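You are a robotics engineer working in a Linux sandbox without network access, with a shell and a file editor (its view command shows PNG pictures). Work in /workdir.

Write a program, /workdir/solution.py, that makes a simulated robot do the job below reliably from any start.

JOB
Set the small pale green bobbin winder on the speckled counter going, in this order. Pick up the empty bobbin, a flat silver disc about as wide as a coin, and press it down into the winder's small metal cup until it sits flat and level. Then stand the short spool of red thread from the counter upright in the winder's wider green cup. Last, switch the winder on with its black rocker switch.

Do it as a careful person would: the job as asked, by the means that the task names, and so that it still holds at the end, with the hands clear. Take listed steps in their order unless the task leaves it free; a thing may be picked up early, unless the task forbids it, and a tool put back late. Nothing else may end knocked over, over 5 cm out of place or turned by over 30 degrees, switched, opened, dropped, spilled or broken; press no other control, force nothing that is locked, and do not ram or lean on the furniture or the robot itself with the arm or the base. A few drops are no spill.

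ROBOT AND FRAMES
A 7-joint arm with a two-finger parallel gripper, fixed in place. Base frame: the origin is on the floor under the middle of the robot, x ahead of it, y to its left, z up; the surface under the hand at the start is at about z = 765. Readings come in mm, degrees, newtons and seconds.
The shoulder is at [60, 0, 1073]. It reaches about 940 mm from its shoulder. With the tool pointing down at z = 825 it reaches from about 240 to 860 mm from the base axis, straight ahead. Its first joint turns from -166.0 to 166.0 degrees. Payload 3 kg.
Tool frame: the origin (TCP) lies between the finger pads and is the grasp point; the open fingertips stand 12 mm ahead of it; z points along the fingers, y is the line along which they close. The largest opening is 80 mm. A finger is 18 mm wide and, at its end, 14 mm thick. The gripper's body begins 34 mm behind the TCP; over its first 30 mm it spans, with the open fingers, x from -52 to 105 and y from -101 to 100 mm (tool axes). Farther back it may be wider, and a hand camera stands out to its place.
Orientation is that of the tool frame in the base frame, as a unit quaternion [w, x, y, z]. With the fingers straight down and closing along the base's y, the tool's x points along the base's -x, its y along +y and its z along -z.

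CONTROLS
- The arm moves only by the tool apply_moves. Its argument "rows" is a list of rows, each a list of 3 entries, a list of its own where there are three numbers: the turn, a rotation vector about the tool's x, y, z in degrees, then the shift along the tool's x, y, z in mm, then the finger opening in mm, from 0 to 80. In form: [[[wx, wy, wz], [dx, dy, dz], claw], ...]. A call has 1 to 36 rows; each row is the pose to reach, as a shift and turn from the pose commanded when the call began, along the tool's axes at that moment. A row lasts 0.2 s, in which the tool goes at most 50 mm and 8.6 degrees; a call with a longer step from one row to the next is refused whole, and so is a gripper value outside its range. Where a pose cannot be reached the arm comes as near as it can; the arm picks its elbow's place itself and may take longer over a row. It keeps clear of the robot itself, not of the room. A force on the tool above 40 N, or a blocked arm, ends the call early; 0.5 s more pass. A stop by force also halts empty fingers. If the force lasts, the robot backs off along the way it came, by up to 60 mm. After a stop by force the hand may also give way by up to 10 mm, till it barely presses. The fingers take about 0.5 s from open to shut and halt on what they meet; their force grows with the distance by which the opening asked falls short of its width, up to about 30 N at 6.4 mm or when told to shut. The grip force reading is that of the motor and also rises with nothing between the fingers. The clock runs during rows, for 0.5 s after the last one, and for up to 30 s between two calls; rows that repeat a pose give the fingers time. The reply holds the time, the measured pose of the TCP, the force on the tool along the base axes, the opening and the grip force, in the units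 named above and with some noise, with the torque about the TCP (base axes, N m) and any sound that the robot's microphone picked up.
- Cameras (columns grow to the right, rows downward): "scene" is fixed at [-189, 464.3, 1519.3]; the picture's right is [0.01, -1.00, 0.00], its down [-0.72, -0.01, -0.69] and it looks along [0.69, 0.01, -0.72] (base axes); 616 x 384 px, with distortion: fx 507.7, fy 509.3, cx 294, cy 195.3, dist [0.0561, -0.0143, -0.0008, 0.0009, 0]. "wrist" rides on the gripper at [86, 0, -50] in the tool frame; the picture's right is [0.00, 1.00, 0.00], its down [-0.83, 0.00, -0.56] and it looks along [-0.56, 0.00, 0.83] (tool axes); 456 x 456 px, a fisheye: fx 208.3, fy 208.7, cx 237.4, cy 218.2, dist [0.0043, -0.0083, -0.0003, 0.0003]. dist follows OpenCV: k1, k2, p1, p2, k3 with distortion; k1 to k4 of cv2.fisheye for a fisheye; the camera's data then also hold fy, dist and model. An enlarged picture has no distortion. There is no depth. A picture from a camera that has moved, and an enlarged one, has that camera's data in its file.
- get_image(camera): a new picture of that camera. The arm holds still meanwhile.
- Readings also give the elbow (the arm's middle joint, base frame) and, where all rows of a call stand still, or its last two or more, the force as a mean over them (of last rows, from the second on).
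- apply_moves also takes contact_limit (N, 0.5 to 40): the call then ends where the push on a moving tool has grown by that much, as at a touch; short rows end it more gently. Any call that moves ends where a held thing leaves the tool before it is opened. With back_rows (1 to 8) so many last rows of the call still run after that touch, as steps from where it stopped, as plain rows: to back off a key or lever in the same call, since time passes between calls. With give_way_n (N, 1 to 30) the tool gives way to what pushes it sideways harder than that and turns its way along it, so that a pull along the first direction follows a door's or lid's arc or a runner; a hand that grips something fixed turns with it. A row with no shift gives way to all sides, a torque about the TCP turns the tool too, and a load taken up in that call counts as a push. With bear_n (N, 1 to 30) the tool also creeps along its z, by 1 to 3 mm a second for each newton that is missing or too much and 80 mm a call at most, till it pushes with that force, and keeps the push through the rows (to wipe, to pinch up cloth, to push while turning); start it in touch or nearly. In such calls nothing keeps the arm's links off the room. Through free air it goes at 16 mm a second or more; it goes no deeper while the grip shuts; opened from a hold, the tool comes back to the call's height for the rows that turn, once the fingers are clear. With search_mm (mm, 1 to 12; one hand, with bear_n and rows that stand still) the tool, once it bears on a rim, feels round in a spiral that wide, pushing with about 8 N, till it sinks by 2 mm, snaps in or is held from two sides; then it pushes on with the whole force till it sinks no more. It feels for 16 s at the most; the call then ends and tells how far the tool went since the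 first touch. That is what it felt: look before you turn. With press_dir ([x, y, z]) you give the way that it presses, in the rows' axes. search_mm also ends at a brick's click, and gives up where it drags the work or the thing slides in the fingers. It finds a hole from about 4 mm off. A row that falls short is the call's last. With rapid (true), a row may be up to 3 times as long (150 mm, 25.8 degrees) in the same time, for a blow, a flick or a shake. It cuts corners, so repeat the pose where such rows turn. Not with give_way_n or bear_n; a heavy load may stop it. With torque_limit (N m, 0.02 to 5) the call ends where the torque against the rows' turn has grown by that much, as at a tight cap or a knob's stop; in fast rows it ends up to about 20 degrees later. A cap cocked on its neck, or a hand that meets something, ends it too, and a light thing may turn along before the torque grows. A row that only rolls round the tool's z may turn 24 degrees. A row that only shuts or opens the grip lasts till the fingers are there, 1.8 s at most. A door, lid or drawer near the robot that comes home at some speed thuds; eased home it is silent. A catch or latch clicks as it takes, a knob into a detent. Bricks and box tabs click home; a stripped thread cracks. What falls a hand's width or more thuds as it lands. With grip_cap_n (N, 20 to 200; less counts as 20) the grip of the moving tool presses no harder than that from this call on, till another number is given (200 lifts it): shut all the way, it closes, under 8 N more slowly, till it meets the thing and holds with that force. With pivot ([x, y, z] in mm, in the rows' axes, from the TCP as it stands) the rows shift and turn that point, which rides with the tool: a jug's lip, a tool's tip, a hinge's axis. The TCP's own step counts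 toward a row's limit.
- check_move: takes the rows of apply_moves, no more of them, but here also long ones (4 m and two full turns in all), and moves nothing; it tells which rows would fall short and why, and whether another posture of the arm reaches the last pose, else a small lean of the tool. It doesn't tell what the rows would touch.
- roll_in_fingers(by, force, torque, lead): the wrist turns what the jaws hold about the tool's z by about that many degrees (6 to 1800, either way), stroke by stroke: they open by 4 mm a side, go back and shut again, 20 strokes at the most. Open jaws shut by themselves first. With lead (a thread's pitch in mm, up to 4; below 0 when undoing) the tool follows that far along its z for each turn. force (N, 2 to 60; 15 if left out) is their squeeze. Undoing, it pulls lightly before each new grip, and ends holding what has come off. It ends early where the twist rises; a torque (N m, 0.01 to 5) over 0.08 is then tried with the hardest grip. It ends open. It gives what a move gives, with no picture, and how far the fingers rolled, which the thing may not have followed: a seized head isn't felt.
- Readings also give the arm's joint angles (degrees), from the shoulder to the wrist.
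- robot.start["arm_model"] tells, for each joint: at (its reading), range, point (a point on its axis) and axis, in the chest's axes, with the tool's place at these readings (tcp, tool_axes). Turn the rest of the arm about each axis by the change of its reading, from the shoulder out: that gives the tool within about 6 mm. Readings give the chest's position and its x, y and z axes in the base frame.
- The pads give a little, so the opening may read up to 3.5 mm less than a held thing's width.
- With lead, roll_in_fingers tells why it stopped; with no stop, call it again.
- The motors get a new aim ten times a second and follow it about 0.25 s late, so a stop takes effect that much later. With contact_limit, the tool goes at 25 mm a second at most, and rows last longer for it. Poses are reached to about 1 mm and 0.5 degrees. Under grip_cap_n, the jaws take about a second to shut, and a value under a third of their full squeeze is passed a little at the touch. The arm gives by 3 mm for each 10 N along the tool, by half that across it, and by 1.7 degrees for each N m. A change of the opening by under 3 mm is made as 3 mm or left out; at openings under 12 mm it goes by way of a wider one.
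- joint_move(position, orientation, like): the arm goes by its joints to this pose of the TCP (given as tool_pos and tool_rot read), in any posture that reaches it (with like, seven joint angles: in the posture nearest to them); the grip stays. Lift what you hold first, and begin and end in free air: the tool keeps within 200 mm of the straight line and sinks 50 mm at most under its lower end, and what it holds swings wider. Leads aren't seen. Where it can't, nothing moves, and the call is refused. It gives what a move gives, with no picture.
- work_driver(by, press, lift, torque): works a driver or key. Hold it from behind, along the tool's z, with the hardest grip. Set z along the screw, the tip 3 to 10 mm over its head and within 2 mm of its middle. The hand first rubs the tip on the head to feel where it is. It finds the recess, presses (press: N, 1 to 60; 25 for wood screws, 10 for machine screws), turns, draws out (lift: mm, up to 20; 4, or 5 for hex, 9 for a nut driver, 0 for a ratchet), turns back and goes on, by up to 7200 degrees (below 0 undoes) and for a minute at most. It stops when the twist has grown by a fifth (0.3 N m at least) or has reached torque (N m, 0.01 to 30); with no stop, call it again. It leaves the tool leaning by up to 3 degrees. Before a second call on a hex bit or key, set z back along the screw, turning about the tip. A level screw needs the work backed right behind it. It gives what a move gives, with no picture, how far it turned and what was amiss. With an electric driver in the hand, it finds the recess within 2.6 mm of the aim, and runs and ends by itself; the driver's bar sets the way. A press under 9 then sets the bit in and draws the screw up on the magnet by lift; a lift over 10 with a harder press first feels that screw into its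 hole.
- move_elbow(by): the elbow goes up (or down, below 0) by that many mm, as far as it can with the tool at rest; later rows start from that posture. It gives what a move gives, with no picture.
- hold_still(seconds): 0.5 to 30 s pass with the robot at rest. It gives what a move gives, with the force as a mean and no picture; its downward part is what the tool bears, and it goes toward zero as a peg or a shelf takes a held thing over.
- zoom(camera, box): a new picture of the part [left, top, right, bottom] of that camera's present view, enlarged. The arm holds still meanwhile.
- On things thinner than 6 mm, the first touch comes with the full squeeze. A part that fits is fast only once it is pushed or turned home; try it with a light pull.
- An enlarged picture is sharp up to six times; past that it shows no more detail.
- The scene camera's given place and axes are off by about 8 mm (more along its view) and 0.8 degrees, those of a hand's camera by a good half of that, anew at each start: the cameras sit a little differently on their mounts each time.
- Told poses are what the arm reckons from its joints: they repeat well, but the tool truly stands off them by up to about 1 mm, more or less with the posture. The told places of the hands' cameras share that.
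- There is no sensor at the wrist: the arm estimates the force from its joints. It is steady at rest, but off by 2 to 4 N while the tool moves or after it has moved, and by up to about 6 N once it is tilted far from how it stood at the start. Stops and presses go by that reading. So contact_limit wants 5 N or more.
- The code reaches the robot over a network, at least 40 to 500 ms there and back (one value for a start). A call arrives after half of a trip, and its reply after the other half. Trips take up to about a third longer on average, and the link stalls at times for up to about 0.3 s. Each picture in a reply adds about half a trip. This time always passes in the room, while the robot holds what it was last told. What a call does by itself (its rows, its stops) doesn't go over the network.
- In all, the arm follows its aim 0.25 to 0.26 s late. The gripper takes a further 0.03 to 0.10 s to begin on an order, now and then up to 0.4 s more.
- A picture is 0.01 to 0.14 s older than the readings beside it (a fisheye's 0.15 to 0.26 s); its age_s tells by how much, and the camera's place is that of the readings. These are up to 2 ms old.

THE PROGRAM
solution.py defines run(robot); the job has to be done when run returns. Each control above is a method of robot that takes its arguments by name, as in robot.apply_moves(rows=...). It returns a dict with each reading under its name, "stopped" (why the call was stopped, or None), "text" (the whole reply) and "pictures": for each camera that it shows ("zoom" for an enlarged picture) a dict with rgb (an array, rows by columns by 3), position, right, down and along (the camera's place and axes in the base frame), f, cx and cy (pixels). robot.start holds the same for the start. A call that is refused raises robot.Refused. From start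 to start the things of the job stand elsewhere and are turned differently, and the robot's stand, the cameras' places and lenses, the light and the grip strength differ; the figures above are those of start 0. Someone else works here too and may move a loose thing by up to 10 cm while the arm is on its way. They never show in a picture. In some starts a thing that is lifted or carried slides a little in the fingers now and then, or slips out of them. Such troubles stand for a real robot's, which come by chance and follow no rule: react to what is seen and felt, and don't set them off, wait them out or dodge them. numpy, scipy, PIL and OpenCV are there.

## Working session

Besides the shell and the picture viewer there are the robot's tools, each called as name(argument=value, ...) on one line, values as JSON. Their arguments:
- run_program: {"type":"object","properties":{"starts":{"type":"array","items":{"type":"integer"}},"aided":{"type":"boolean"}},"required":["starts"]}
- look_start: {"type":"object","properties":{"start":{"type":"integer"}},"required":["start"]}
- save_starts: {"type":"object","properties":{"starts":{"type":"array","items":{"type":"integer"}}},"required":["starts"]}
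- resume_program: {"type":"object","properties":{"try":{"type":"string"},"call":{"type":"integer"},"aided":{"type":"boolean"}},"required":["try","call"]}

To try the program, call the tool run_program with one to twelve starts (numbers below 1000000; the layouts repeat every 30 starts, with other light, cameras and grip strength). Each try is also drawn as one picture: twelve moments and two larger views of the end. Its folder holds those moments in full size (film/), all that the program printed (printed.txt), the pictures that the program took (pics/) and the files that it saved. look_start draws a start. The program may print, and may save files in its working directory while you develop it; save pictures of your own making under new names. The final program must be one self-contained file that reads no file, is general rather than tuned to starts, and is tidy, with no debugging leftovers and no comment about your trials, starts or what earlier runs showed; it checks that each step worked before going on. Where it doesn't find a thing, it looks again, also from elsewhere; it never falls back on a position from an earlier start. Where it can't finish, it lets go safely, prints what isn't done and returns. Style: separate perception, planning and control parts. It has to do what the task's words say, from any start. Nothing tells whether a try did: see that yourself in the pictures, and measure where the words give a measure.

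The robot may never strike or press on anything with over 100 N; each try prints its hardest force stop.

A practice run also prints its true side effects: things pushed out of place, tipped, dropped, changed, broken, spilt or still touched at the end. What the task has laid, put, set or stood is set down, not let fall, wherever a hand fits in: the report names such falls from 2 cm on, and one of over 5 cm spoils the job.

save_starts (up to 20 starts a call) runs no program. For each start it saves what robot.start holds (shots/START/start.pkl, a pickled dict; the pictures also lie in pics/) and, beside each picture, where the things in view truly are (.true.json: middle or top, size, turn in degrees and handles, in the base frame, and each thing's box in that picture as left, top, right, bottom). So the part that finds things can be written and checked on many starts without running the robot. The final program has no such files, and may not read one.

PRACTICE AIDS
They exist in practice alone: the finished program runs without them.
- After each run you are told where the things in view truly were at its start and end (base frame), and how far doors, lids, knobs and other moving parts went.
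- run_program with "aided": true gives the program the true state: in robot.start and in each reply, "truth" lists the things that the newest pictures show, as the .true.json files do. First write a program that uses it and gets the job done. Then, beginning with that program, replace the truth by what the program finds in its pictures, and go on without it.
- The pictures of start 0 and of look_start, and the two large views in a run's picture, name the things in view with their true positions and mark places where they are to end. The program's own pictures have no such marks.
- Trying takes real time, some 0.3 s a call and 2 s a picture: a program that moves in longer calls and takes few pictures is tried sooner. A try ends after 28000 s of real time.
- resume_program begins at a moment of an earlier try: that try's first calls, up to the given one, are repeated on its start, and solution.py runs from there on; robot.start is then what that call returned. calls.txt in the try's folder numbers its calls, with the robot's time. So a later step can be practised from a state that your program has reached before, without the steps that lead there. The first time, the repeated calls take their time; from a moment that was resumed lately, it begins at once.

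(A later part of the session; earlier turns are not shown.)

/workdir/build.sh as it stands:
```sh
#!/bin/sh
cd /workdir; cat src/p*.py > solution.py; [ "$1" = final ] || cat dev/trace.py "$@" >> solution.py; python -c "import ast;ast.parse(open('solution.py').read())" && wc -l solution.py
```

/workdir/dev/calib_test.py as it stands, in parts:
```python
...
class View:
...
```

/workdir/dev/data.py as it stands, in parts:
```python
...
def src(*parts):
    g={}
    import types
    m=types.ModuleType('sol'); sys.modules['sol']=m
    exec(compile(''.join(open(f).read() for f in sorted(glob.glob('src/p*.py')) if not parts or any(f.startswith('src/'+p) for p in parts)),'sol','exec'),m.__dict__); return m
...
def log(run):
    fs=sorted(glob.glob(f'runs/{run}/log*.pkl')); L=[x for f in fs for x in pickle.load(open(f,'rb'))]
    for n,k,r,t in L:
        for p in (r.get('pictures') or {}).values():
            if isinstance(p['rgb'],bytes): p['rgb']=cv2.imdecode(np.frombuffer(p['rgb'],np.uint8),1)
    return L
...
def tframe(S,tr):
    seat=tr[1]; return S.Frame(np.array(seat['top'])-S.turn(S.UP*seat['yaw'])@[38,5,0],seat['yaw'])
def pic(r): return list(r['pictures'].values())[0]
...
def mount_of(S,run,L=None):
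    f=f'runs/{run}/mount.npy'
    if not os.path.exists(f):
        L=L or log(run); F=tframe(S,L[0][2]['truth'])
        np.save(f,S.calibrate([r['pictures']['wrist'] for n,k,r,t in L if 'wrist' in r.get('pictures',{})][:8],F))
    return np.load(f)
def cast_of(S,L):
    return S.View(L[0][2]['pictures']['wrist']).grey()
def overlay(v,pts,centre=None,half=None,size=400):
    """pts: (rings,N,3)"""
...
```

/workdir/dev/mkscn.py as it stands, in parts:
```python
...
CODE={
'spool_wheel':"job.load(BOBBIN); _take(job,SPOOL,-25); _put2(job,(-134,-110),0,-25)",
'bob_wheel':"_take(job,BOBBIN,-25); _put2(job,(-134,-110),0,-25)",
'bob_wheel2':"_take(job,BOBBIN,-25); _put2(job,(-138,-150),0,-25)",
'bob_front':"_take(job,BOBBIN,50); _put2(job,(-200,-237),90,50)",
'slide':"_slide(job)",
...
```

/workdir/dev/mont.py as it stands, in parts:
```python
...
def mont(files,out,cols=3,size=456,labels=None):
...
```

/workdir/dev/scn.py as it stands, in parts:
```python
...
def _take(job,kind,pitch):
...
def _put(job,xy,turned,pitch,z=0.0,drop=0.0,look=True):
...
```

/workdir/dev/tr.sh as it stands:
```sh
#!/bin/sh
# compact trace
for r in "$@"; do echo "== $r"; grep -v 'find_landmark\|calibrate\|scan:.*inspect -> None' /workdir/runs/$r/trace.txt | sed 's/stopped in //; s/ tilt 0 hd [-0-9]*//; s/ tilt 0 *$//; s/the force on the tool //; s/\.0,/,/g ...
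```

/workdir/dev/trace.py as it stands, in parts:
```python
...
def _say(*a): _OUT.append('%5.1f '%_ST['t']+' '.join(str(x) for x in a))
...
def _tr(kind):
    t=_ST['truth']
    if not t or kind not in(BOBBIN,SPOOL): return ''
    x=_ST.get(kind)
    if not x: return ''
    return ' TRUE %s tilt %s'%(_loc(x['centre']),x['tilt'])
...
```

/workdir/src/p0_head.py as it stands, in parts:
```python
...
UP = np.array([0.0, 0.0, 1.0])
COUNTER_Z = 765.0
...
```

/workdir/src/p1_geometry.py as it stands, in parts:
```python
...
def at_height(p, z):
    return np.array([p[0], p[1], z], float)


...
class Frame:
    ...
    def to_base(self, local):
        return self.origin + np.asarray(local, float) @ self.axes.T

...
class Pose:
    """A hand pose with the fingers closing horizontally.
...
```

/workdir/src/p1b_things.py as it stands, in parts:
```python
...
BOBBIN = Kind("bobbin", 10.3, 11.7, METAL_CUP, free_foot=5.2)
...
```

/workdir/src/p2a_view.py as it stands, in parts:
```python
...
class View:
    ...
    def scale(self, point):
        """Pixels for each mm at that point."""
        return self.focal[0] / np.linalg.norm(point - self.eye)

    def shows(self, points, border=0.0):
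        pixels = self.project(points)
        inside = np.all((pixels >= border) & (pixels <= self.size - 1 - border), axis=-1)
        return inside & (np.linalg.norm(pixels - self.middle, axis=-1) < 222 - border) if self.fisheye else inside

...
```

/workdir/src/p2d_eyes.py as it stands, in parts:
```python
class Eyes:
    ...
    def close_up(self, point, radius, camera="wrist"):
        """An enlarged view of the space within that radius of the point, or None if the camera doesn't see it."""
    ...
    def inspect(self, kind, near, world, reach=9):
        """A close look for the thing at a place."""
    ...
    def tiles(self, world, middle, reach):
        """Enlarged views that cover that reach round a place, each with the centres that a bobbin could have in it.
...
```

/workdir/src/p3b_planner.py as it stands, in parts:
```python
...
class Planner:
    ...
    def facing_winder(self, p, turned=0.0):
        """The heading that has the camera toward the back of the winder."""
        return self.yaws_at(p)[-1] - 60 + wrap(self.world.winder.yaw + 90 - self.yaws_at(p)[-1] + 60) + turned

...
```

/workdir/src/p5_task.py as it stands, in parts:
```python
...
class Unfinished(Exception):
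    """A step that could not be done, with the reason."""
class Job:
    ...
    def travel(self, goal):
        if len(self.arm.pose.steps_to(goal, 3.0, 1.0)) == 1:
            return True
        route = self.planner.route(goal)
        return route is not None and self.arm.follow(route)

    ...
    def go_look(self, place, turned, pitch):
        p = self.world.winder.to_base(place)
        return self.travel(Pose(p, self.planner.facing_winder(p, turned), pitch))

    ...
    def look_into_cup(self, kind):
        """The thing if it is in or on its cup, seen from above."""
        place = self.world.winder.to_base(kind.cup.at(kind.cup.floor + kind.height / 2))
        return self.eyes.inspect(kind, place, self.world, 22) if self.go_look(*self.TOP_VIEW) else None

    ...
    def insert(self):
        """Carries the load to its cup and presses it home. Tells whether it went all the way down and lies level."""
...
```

```bash
cd /workdir; dev/tr.sh 045_start161 | head -70
```

```text
== 045_start161
 59.8 #3 survey.rough_winder -> frame [17, 11.9, 0] -0.3 
 83.2 #17 survey.exact_winder -> frame [-0, -0.1, 0] 0.2 
 86.2 #19 look_into_cup:bobbin.inspect -> None 
 89.4 #29 load:bobbin.scan -> None 
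101.1 #51 load:bobbin.scan -> None (3s)
111.7 #71 load:bobbin.scan -> None 
121.7 #92 load:bobbin.scan -> None (3s)
133.8 #113 load:bobbin.scan -> None (3s)
133.8 #113 load:bobbin.take_hints -> ([13.9, 110.9, 5.9], [-124.8, -334, 5.9], [-131.5, -286.3, 5.9], [17.8, -366.9, 5.9], [125.2, -213.8, 5.9]) 
145.3 #115 examine.inspect -> None 
148.5 #117 examine.inspect -> None 
151.6 #119 examine.inspect -> None 
156.4 #121 examine.inspect -> None 
159.6 #123 examine.inspect -> None 
162.9 #125 examine.inspect -> None 
168.2 #127 examine.inspect -> None 
171.8 #129 examine.inspect -> None 
175.8 #131 examine.inspect -> None 
180.6 #133 examine.inspect -> None 
183.7 #135 examine.inspect -> None 
186.9 #137 examine.inspect -> None 
192.1 #139 look_into_cup:bobbin.inspect -> bobbin [35, 5.5, 51.9] TRUE [16.8, -61.5, 10] tilt 90 
192.1 grasp -> plan [36.5, 5.2, 65.6] cost 16 yaw 350 pitch 20 top 150
196.6 #142 pick_up.inspect -> bobbin [42.4, 3.2, 57.5] tilt 47 hd 38 TRUE [16.8, -61.5, 10] tilt 90 
196.6 grasp -> plan [42.4, 3.2, 63.5] cost 29 yaw 218 pitch 20 top 118
202.2 #145 pick_up.inspect -> bobbin [34.6, 1.1, 53.9] TRUE [16.8, -61.5, 10] tilt 90 
202.2 grasp -> plan [35.9, 1.9, 67.6] cost 15 yaw 390 pitch 20 top 120
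209.8 #149 pick_up.inspect -> bobbin [42.3, 7.2, 59.5] tilt 47 hd 48 TRUE [16.8, -61.5, 10] tilt 90 
209.8 grasp -> plan [42.3, 7.2, 64.4] cost 20 yaw 408 pitch -10 top 120
212.8 #152 pick_up.inspect -> bobbin [47.1, 14.4, 59.2] tilt 79 hd 52 TRUE [16.8, -61.5, 10] tilt 90 
212.8 grasp -> plan [47.1, 14.4, 64.7] cost 27 yaw 412 pitch -10 top 117
214.9 #155 pick_up.inspect -> bobbin [47.3, 18.3, 53.9] TRUE [16.8, -61.5, 10] tilt 90 
214.9 grasp -> plan [48, 19.6, 67.6] cost 11 yaw 420 pitch 20 top 120
217.9 #158 pick_up.inspect -> bobbin [42.2, 11.1, 59.8] tilt 64 hd 73 TRUE [16.8, -61.5, 10] tilt 90 
217.9 grasp -> plan [42.2, 11.1, 64.4] cost 25 yaw 433 pitch -10 top 120
220.7 #161 pick_up.inspect -> bobbin [42.1, 20.5, 53.9] TRUE [16.8, -61.5, 10] tilt 90 
220.7 grasp -> plan [42.4, 22, 67.6] cost 23 yaw 440 pitch 20 top 120
223.6 #164 pick_up.inspect -> bobbin [39, 11.2, 59.8] tilt 67 hd 75 TRUE [16.8, -61.5, 10] tilt 90 
223.6 grasp -> plan [39, 11.2, 64.4] cost 41 yaw 435 pitch 10 top 120
223.6 #164 pick_up.elbow_swing -> None 
226.2 #167 pick_up.inspect -> bobbin [40, 12.6, 59.8] tilt 66 hd 75 TRUE [16.8, -61.5, 10] tilt 90 
234.6 #172 let_go.inspect -> bobbin [39.5, 11.5, 59.7] tilt 69 hd 74 TRUE [16.8, -61.5, 10] tilt 90 
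237.7 #183 load:bobbin.scan -> None 
249.7 #205 load:bobbin.scan -> None (3s)
260.1 #224 load:bobbin.scan -> None (3s)
269.8 #245 load:bobbin.scan -> None (3s)
281.6 #266 load:bobbin.scan -> None (3s)
281.6 #266 load:bobbin.take_hints -> ([-124.8, -334, 5.9], [-132.6, -285.2, 5.9], [20, -61, 5.9], [15.4, 110.9, 5.9], [17.8, -363.6, 5.9]) 
293.4 #268 examine.inspect -> None 
296.5 #270 examine.inspect -> None 
299.7 #272 examine.inspect -> None 
304.5 #274 examine.inspect -> None 
307.7 #276 examine.inspect -> None 
311.0 #278 examine.inspect -> None 
315.7 #280 examine.inspect -> None 
319.1 #282 examine.inspect -> bobbin [17.1, -61.2, 11.2] tilt 41 hd -99 TRUE [16.8, -61.5, 10] tilt 90 
319.1 grasp -> plan [17.1, -61.2, 16.4] cost 45 yaw 441 pitch 10 top 100
319.1 #282 pick_up.elbow_swing -> None 
322.8 #285 pick_up.inspect -> None 
322.8 #293 pick_up.scan -> None 
330.4 #295 examine.inspect -> None 
334.3 #297 examine.inspect -> None 
338.3 #299 examine.inspect -> None 
```

```bash
cd /workdir && cat dev/data.py dev/mont.py; cat dev/tumbtest.py dev/spottest.py | head -80
```

```text
import pickle,json,glob,sys,time,numpy as np,cv2
sys.path.insert(0,'dev')
from mont import mont
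def src(*parts):
    g={}
    import types
    m=types.ModuleType('sol'); sys.modules['sol']=m
    exec(compile(''.join(open(f).read() for f in sorted(glob.glob('src/p*.py')) if not parts or any(f.startswith('src/'+p) for p in parts)),'sol','exec'),m.__dict__); return m
def shot(k):
    s=pickle.load(open(f'shots/{k}/start.pkl','rb')); s['truth']=json.load(open(f'shots/{k}/pics/000_scene.true.json'))['things']; return s
def log(run):
    fs=sorted(glob.glob(f'runs/{run}/log*.pkl')); L=[x for f in fs for x in pickle.load(open(f,'rb'))]
    for n,k,r,t in L:
        for p in (r.get('pictures') or {}).values():
            if isinstance(p['rgb'],bytes): p['rgb']=cv2.imdecode(np.frombuffer(p['rgb'],np.uint8),1)
    return L
RUNS=['006_start21']+['007_start%d'%k for k in(0,1,2,3,4,5,6,8)]
def tframe(S,tr):
    seat=tr[1]; return S.Frame(np.array(seat['top'])-S.turn(S.UP*seat['yaw'])@[38,5,0],seat['yaw'])
def pic(r): return list(r['pictures'].values())[0]
import os
def mount_of(S,run,L=None):
    f=f'runs/{run}/mount.npy'
    if not os.path.exists(f):
        L=L or log(run); F=tframe(S,L[0][2]['truth'])
        np.save(f,S.calibrate([r['pictures']['wrist'] for n,k,r,t in L if 'wrist' in r.get('pictures',{})][:8],F))
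    return np.load(f)
def cast_of(S,L):
    return S.View(L[0][2]['pictures']['wrist']).grey()
def overlay(v,pts,centre=None,half=None,size=400):
    """pts: (rings,N,3)"""
    im=v.rgb[...,::-1].copy(); u0=np.zeros(2); k=size/456
    if centre is not None:
        h=half*v.scale(centre); u0=v.project(centre)-h; k=size/(2*h)
    im=cv2.warpAffine(im,np.array([[k,0,-k*u0[0]],[0,k,-k*u0[1]]]),(size,size),flags=cv2.INTER_CUBIC)
    for u in ((v.project(pts.reshape(-1,3))-u0)*k): cv2.circle(im,(int(u[0]*16),int(u[1]*16)),16,(0,255,255),-1,cv2.LINE_AA,4)
    return im
import sys,cv2,numpy as np
def mont(files,out,cols=3,size=456,labels=None):
    ims=[]
    for k,f in enumerate(files):
        im=cv2.imread(f) if isinstance(f,str) else f.copy()
        s=size/max(im.shape[:2]); im=cv2.resize(im,None,fx=s,fy=s,interpolation=cv2.INTER_AREA if s<1 else cv2.INTER_CUBIC)
        c=np.zeros((size,size,3),np.uint8); c[:im.shape[0],:im.shape[1]]=im[:size,:size]
        lab=labels[k] if labels else (f.split('/')[-1][:-4] if isinstance(f,str) else str(k))
        cv2.putText(c,lab,(3,14),0,0.45,(0,255,255),1); ims.append(c)
    while len(ims)%cols: ims.append(np.zeros_like(ims[0]))
    cv2.imwrite(out,np.vstack([np.hstack(ims[i:i+cols]) for i in range(0,len(ims),cols)]))
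if __name__=='__main__':
    mont(sys.argv[4:],sys.argv[1],int(sys.argv[2]),int(sys.argv[3]))
import sys,os; sys.path.insert(0,'dev')
from data import *
S=src('p0','p1','p2','p3_'); UP=S.UP
_cl=S.climb; LAST=[]
def cl(*a):
    r=_cl(*a); LAST.append(r[1]); return r
S.climb=cl
for run in sys.argv[1:]:
    L=log(run); m=mount_of(S,run); cast=cast_of(S,L); tr=L[0][2]['truth']; F=tframe(S,tr); w=S.World(F); out=[]
    for i,(n,k,r,t) in enumerate(L):
        tr=r.get('truth') or tr
        if n=='zoom' and t.endswith('inspect:bobbin'):
            v=S.View(pic(r),m,cast); b=np.array(tr[0]['centre'])
            if np.linalg.norm(v.eye-b)>200 or not v.shows(b,120): continue
            near=b+[2,-1,0]; g=S.at_height(near,w.support(b if w.at_cup(S.METAL_CUP,b,3.5) else near))
            LAST.clear(); f=S.flat_bobbin(v,g+UP*5.85,9); fs=max(LAST); LAST.clear(); t0=time.time(); u=S.tumbled_bobbin(v,g,9); us=max(LAST)
            tilt=min(tr[0]['tilt'],180-tr[0]['tilt'])
            out.append('%s%d t%d:%s%.2f/%.2f%s'%('C' if w.at_cup(S.METAL_CUP,b) else '',i,tilt,'F' if f else '',fs,us,'@%d'%u.tilt if u else ''))
    print(run[4:],' '.join(out),flush=True)
import sys,os; sys.path.insert(0,'dev')
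from data import *
S=src('p0','p1','p2','p3_')
for run in sys.argv[1:]:
    L=log(run); m=mount_of(S,run); cast=cast_of(S,L); tr=L[0][2]['truth']; F=tframe(S,tr); w=S.World(F); w.place_appliances(F.to_base((-157.5,-101,0)),F.to_base((215,-61,0))); pos=[];neg=[]
    for i,(n,k,r,t) in enumerate(L):
        tr=r.get('truth') or tr
        if n=='zoom' and (t.endswith('scan:bobbin') or (t=='edge' and L[i-1][0]=='zoom')):
            v=S.View(pic(r),m,cast); mid=v.on_level(v.size/2,771); half=0.8*228/v.scale(mid)
            c=mid+S.lattice(S.around(half,1.9),S.around(half,1.9),(0,))@F.axes.T; c[:,2]=w.support(c)+5.85; c=c[w.in_work_area(c)&~w.at_cup(S.METAL_CUP,c)]
            if not len(c): continue
            c=c[v.shows(c,5*v.scale(c[0]))]
            if not len(c): continue
            sp=S.sharp_spots(v,c); b=np.array(tr[0]['centre'])
            if np.linalg.norm((c-b)[:,:2],axis=1).min()<3: pos.append(max([(round(s,2),round(S.apart(p,b))) for s,p in sp if S.apart(p,b)<14],default=0))
            neg+=[(round(s,2),*F.to_local(p)[:2].round().astype(int).tolist()) for s,p in sp if S.apart(p,b)>=14]
    print(run,'POS',pos,'NEG',sorted(neg)[::-1][:6])
```

```bash
cd /workdir && cat > dev/tmp.py <<'E'
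import sys; sys.path.insert(0,'dev')
from data import *
S=src('p0','p1','p2','p3_'); UP=S.UP
run='045_start161'; L=log(run); m=mount_of(S,run); cast=cast_of(S,L); tr=L[0][2]['truth']; b=np.array([386,531,775.]); ims=[];lab=[]
for i,(n,k,r,t) in enumerate(L):
    if n=='zoom' and k['camera']=='wrist' and (i<115 or i in(280,282,285)):
        v=S.View(pic(r),m,cast)
        if v.shows(b,25): ims.append(overlay(v,b[None]+100,b,32,250)); lab.append('%d d%d s%.1f'%(i,np.linalg.norm(v.eye-b),v.scale(b)))
for i in(139,142,145):
    ims.append(pic(L[i][2])['rgb'][...,::-1]); lab.append(str(i))
mont(ims,'m0.png',5,250,lab)
E
python dev/tmp.py
```

```text
(no output)
```

View /workdir/m0.png

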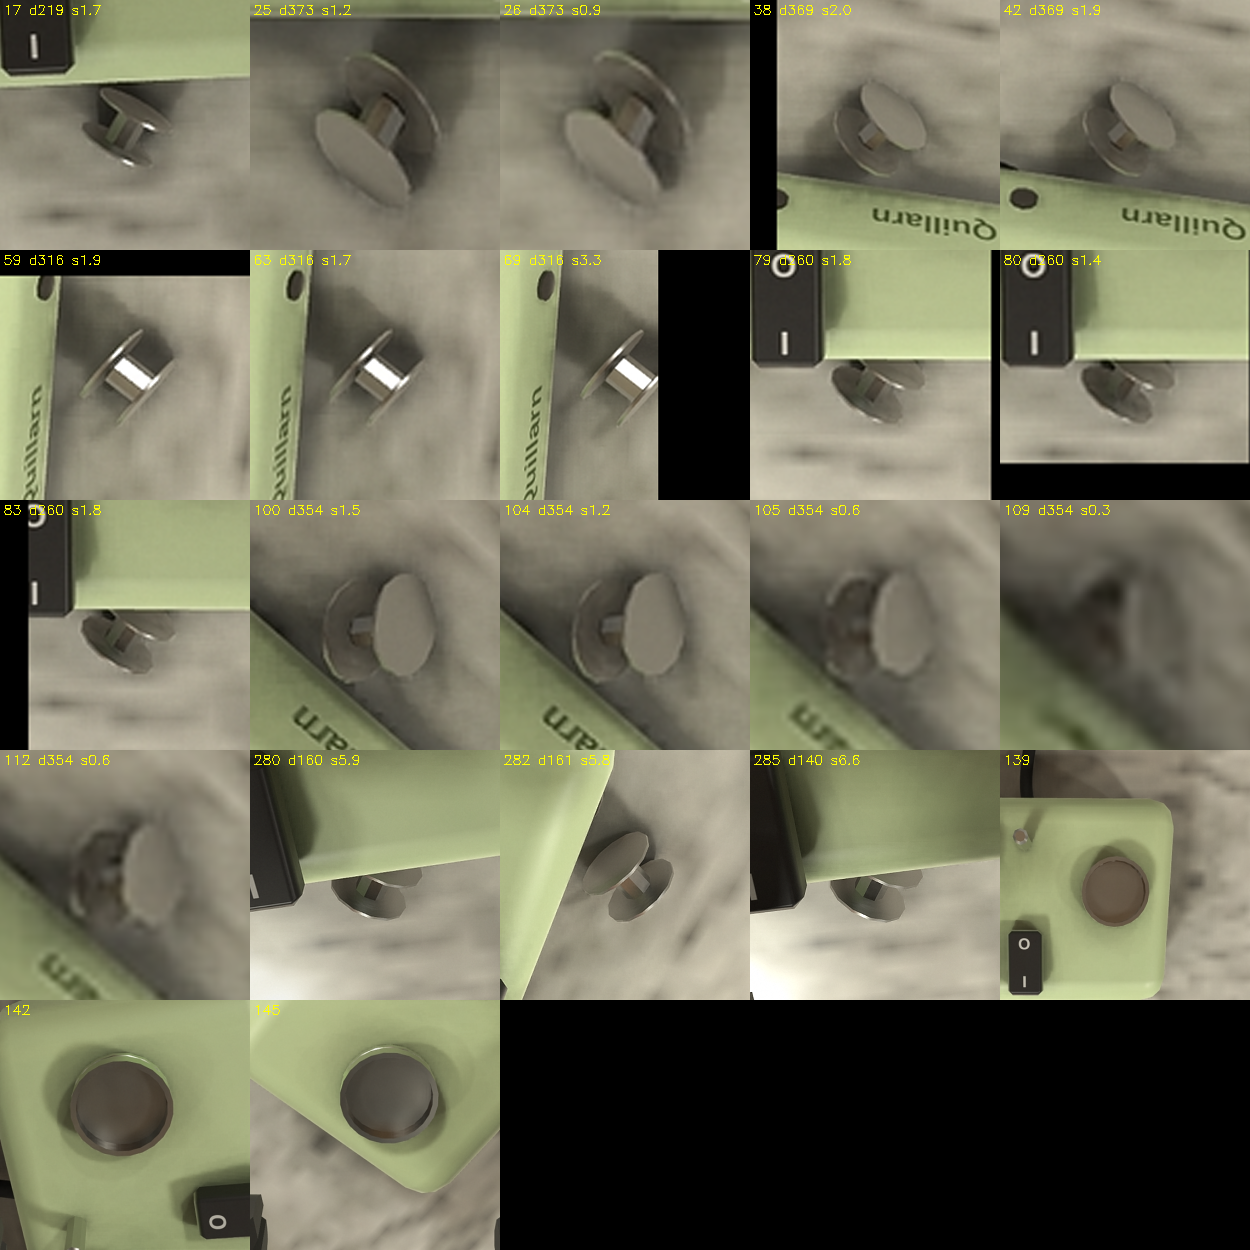

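```bash
cd /workdir && ls -d runs/*/log00.pkl | wc -l; cat > dev/gather.py <<'E'
import sys; sys.path.insert(0,'dev')
from data import *
S=src('p0','p1','p2','p3_'); UP=S.UP; out=[]
for f in sorted(glob.glob('runs/*/log00.pkl')):
    run=f.split('/')[1]
    if not os.path.exists(f'runs/{run}/mount.npy'): continue
    L=log(run); tr=L[0][2].get('truth')
    if not tr or 'wrist' not in L[0][2].get('pictures',{}) or len(tr)<2 or 'top' not in tr[1]: continue
    m=mount_of(S,run); cast=cast_of(S,L); F=tframe(S,tr); b=tr[0]; n0=len(out)
    for i,(n,k,r,t) in enumerate(L):
        for x in r.get('truth') or []:
            if x['name']=='empty bobbin': b=x
        if n=='zoom' and k['camera']=='wrist' and (t.endswith('inspect:bobbin') or t.endswith('scan:bobbin')):
            p=dict(pic(r)); p['rgb']=cv2.imencode('.png',p['rgb'])[1].tobytes()
            out.append(dict(run=run,i=i,tag=t,pic=p,m=m,cast=cast,F=(F.origin,F.yaw),b=np.array(b['centre']),tilt=min(b['tilt'],180-b['tilt']),w=r.get('gripper_width')))
pickle.dump(out,open('dev/bobviews.pkl','wb')); print(len(out),len({o['run'] for o in out}))
import collections
print(collections.Counter((o['tag'].split('/')[-1],'flat' if o['tilt']<5 else 'edge' if o['tilt']>80 else 'lean') for o in out))
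print(sorted({o['run'] for o in out if o['tilt']>80}))
E
python dev/gather.py
```

```text
25
821 24
Counter({('scan:bobbin', 'edge'): 296, ('scan:bobbin', 'flat'): 218, ('inspect:bobbin', 'flat'): 148, ('inspect:bobbin', 'edge'): 124, ('inspect:bobbin', 'lean'): 31, ('scan:bobbin', 'lean'): 4})
['044_start161', '045_start161']
```

```bash
cd /workdir && df -h . | tail -1 && du -sh runs && cat >> dev/scn.py <<'E'
def _gather(job,xy,turned):
    _take(job,BOBBIN,-15); _put(job,xy,turned,55,drop=17,look=False)
    w=job.world; middle=w.winder.to_base((20,-180,0))
    job.look_into_cup(BOBBIN)
    for view in job.SEARCH_VIEWS[:4]:
        if job.go_look(*view):
            b=np.array(_ST[BOBBIN]['centre']); _ST['tag']='/scan:bobbin'
            list(job.eyes.tiles(w,middle,300)); b=np.array(_ST[BOBBIN]['centre']); _ST['tag']='/far/inspect:bobbin'; job.eyes.close_up(b+[2,-2,0],32); _ST['tag']=''
    _say('AT',_tr(BOBBIN))
    for turned in(-10,-70,-130,50):
        p=at_height(b,COUNTER_Z+100)
        if job.travel(Pose(p,job.planner.facing_winder(p,turned))):
            job.eyes.inspect(BOBBIN,b+[3,2,0],w,15)
    job.look_into_cup(BOBBIN)
    for turned,pt in((-60,20),(30,20),(0,0),(-100,10)):
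        p=w.winder.to_base((38,5,118))
        if job.travel(Pose(p,job.planner.facing_winder(p,turned),pt)): job.eyes.inspect(BOBBIN,w.winder.to_base((38,5,52)),w)
    raise Unfinished('gathered')
E
python - <<'E'
s=open('dev/mkscn.py').read()
s=s.replace("t=''\n","""for k,(xy,tu) in enumerate([((30,-75),0),((0,-85),-30),((55,-72),30),((-30,-130),-60),((20,-180),-100),((-20,-80),-20),((70,-100),10),((-60,-300),-60),((10,-72),15),((40,-110),-45)]):
    CODE['g%d'%k]="_gather(job,%s,%d)"%(xy,tu)
t=''
""",1)
open('dev/mkscn.py','w').write(s)
E
python dev/mkscn.py 60:g0 61:g1 62:g2 63:g3 64:g4 65:g5 66:g6 67:g7 68:g8 69:g9
```

```text
/dev/vda        252G  4.7G   77G   6% /
2.9G	runs
1950 solution.py
```

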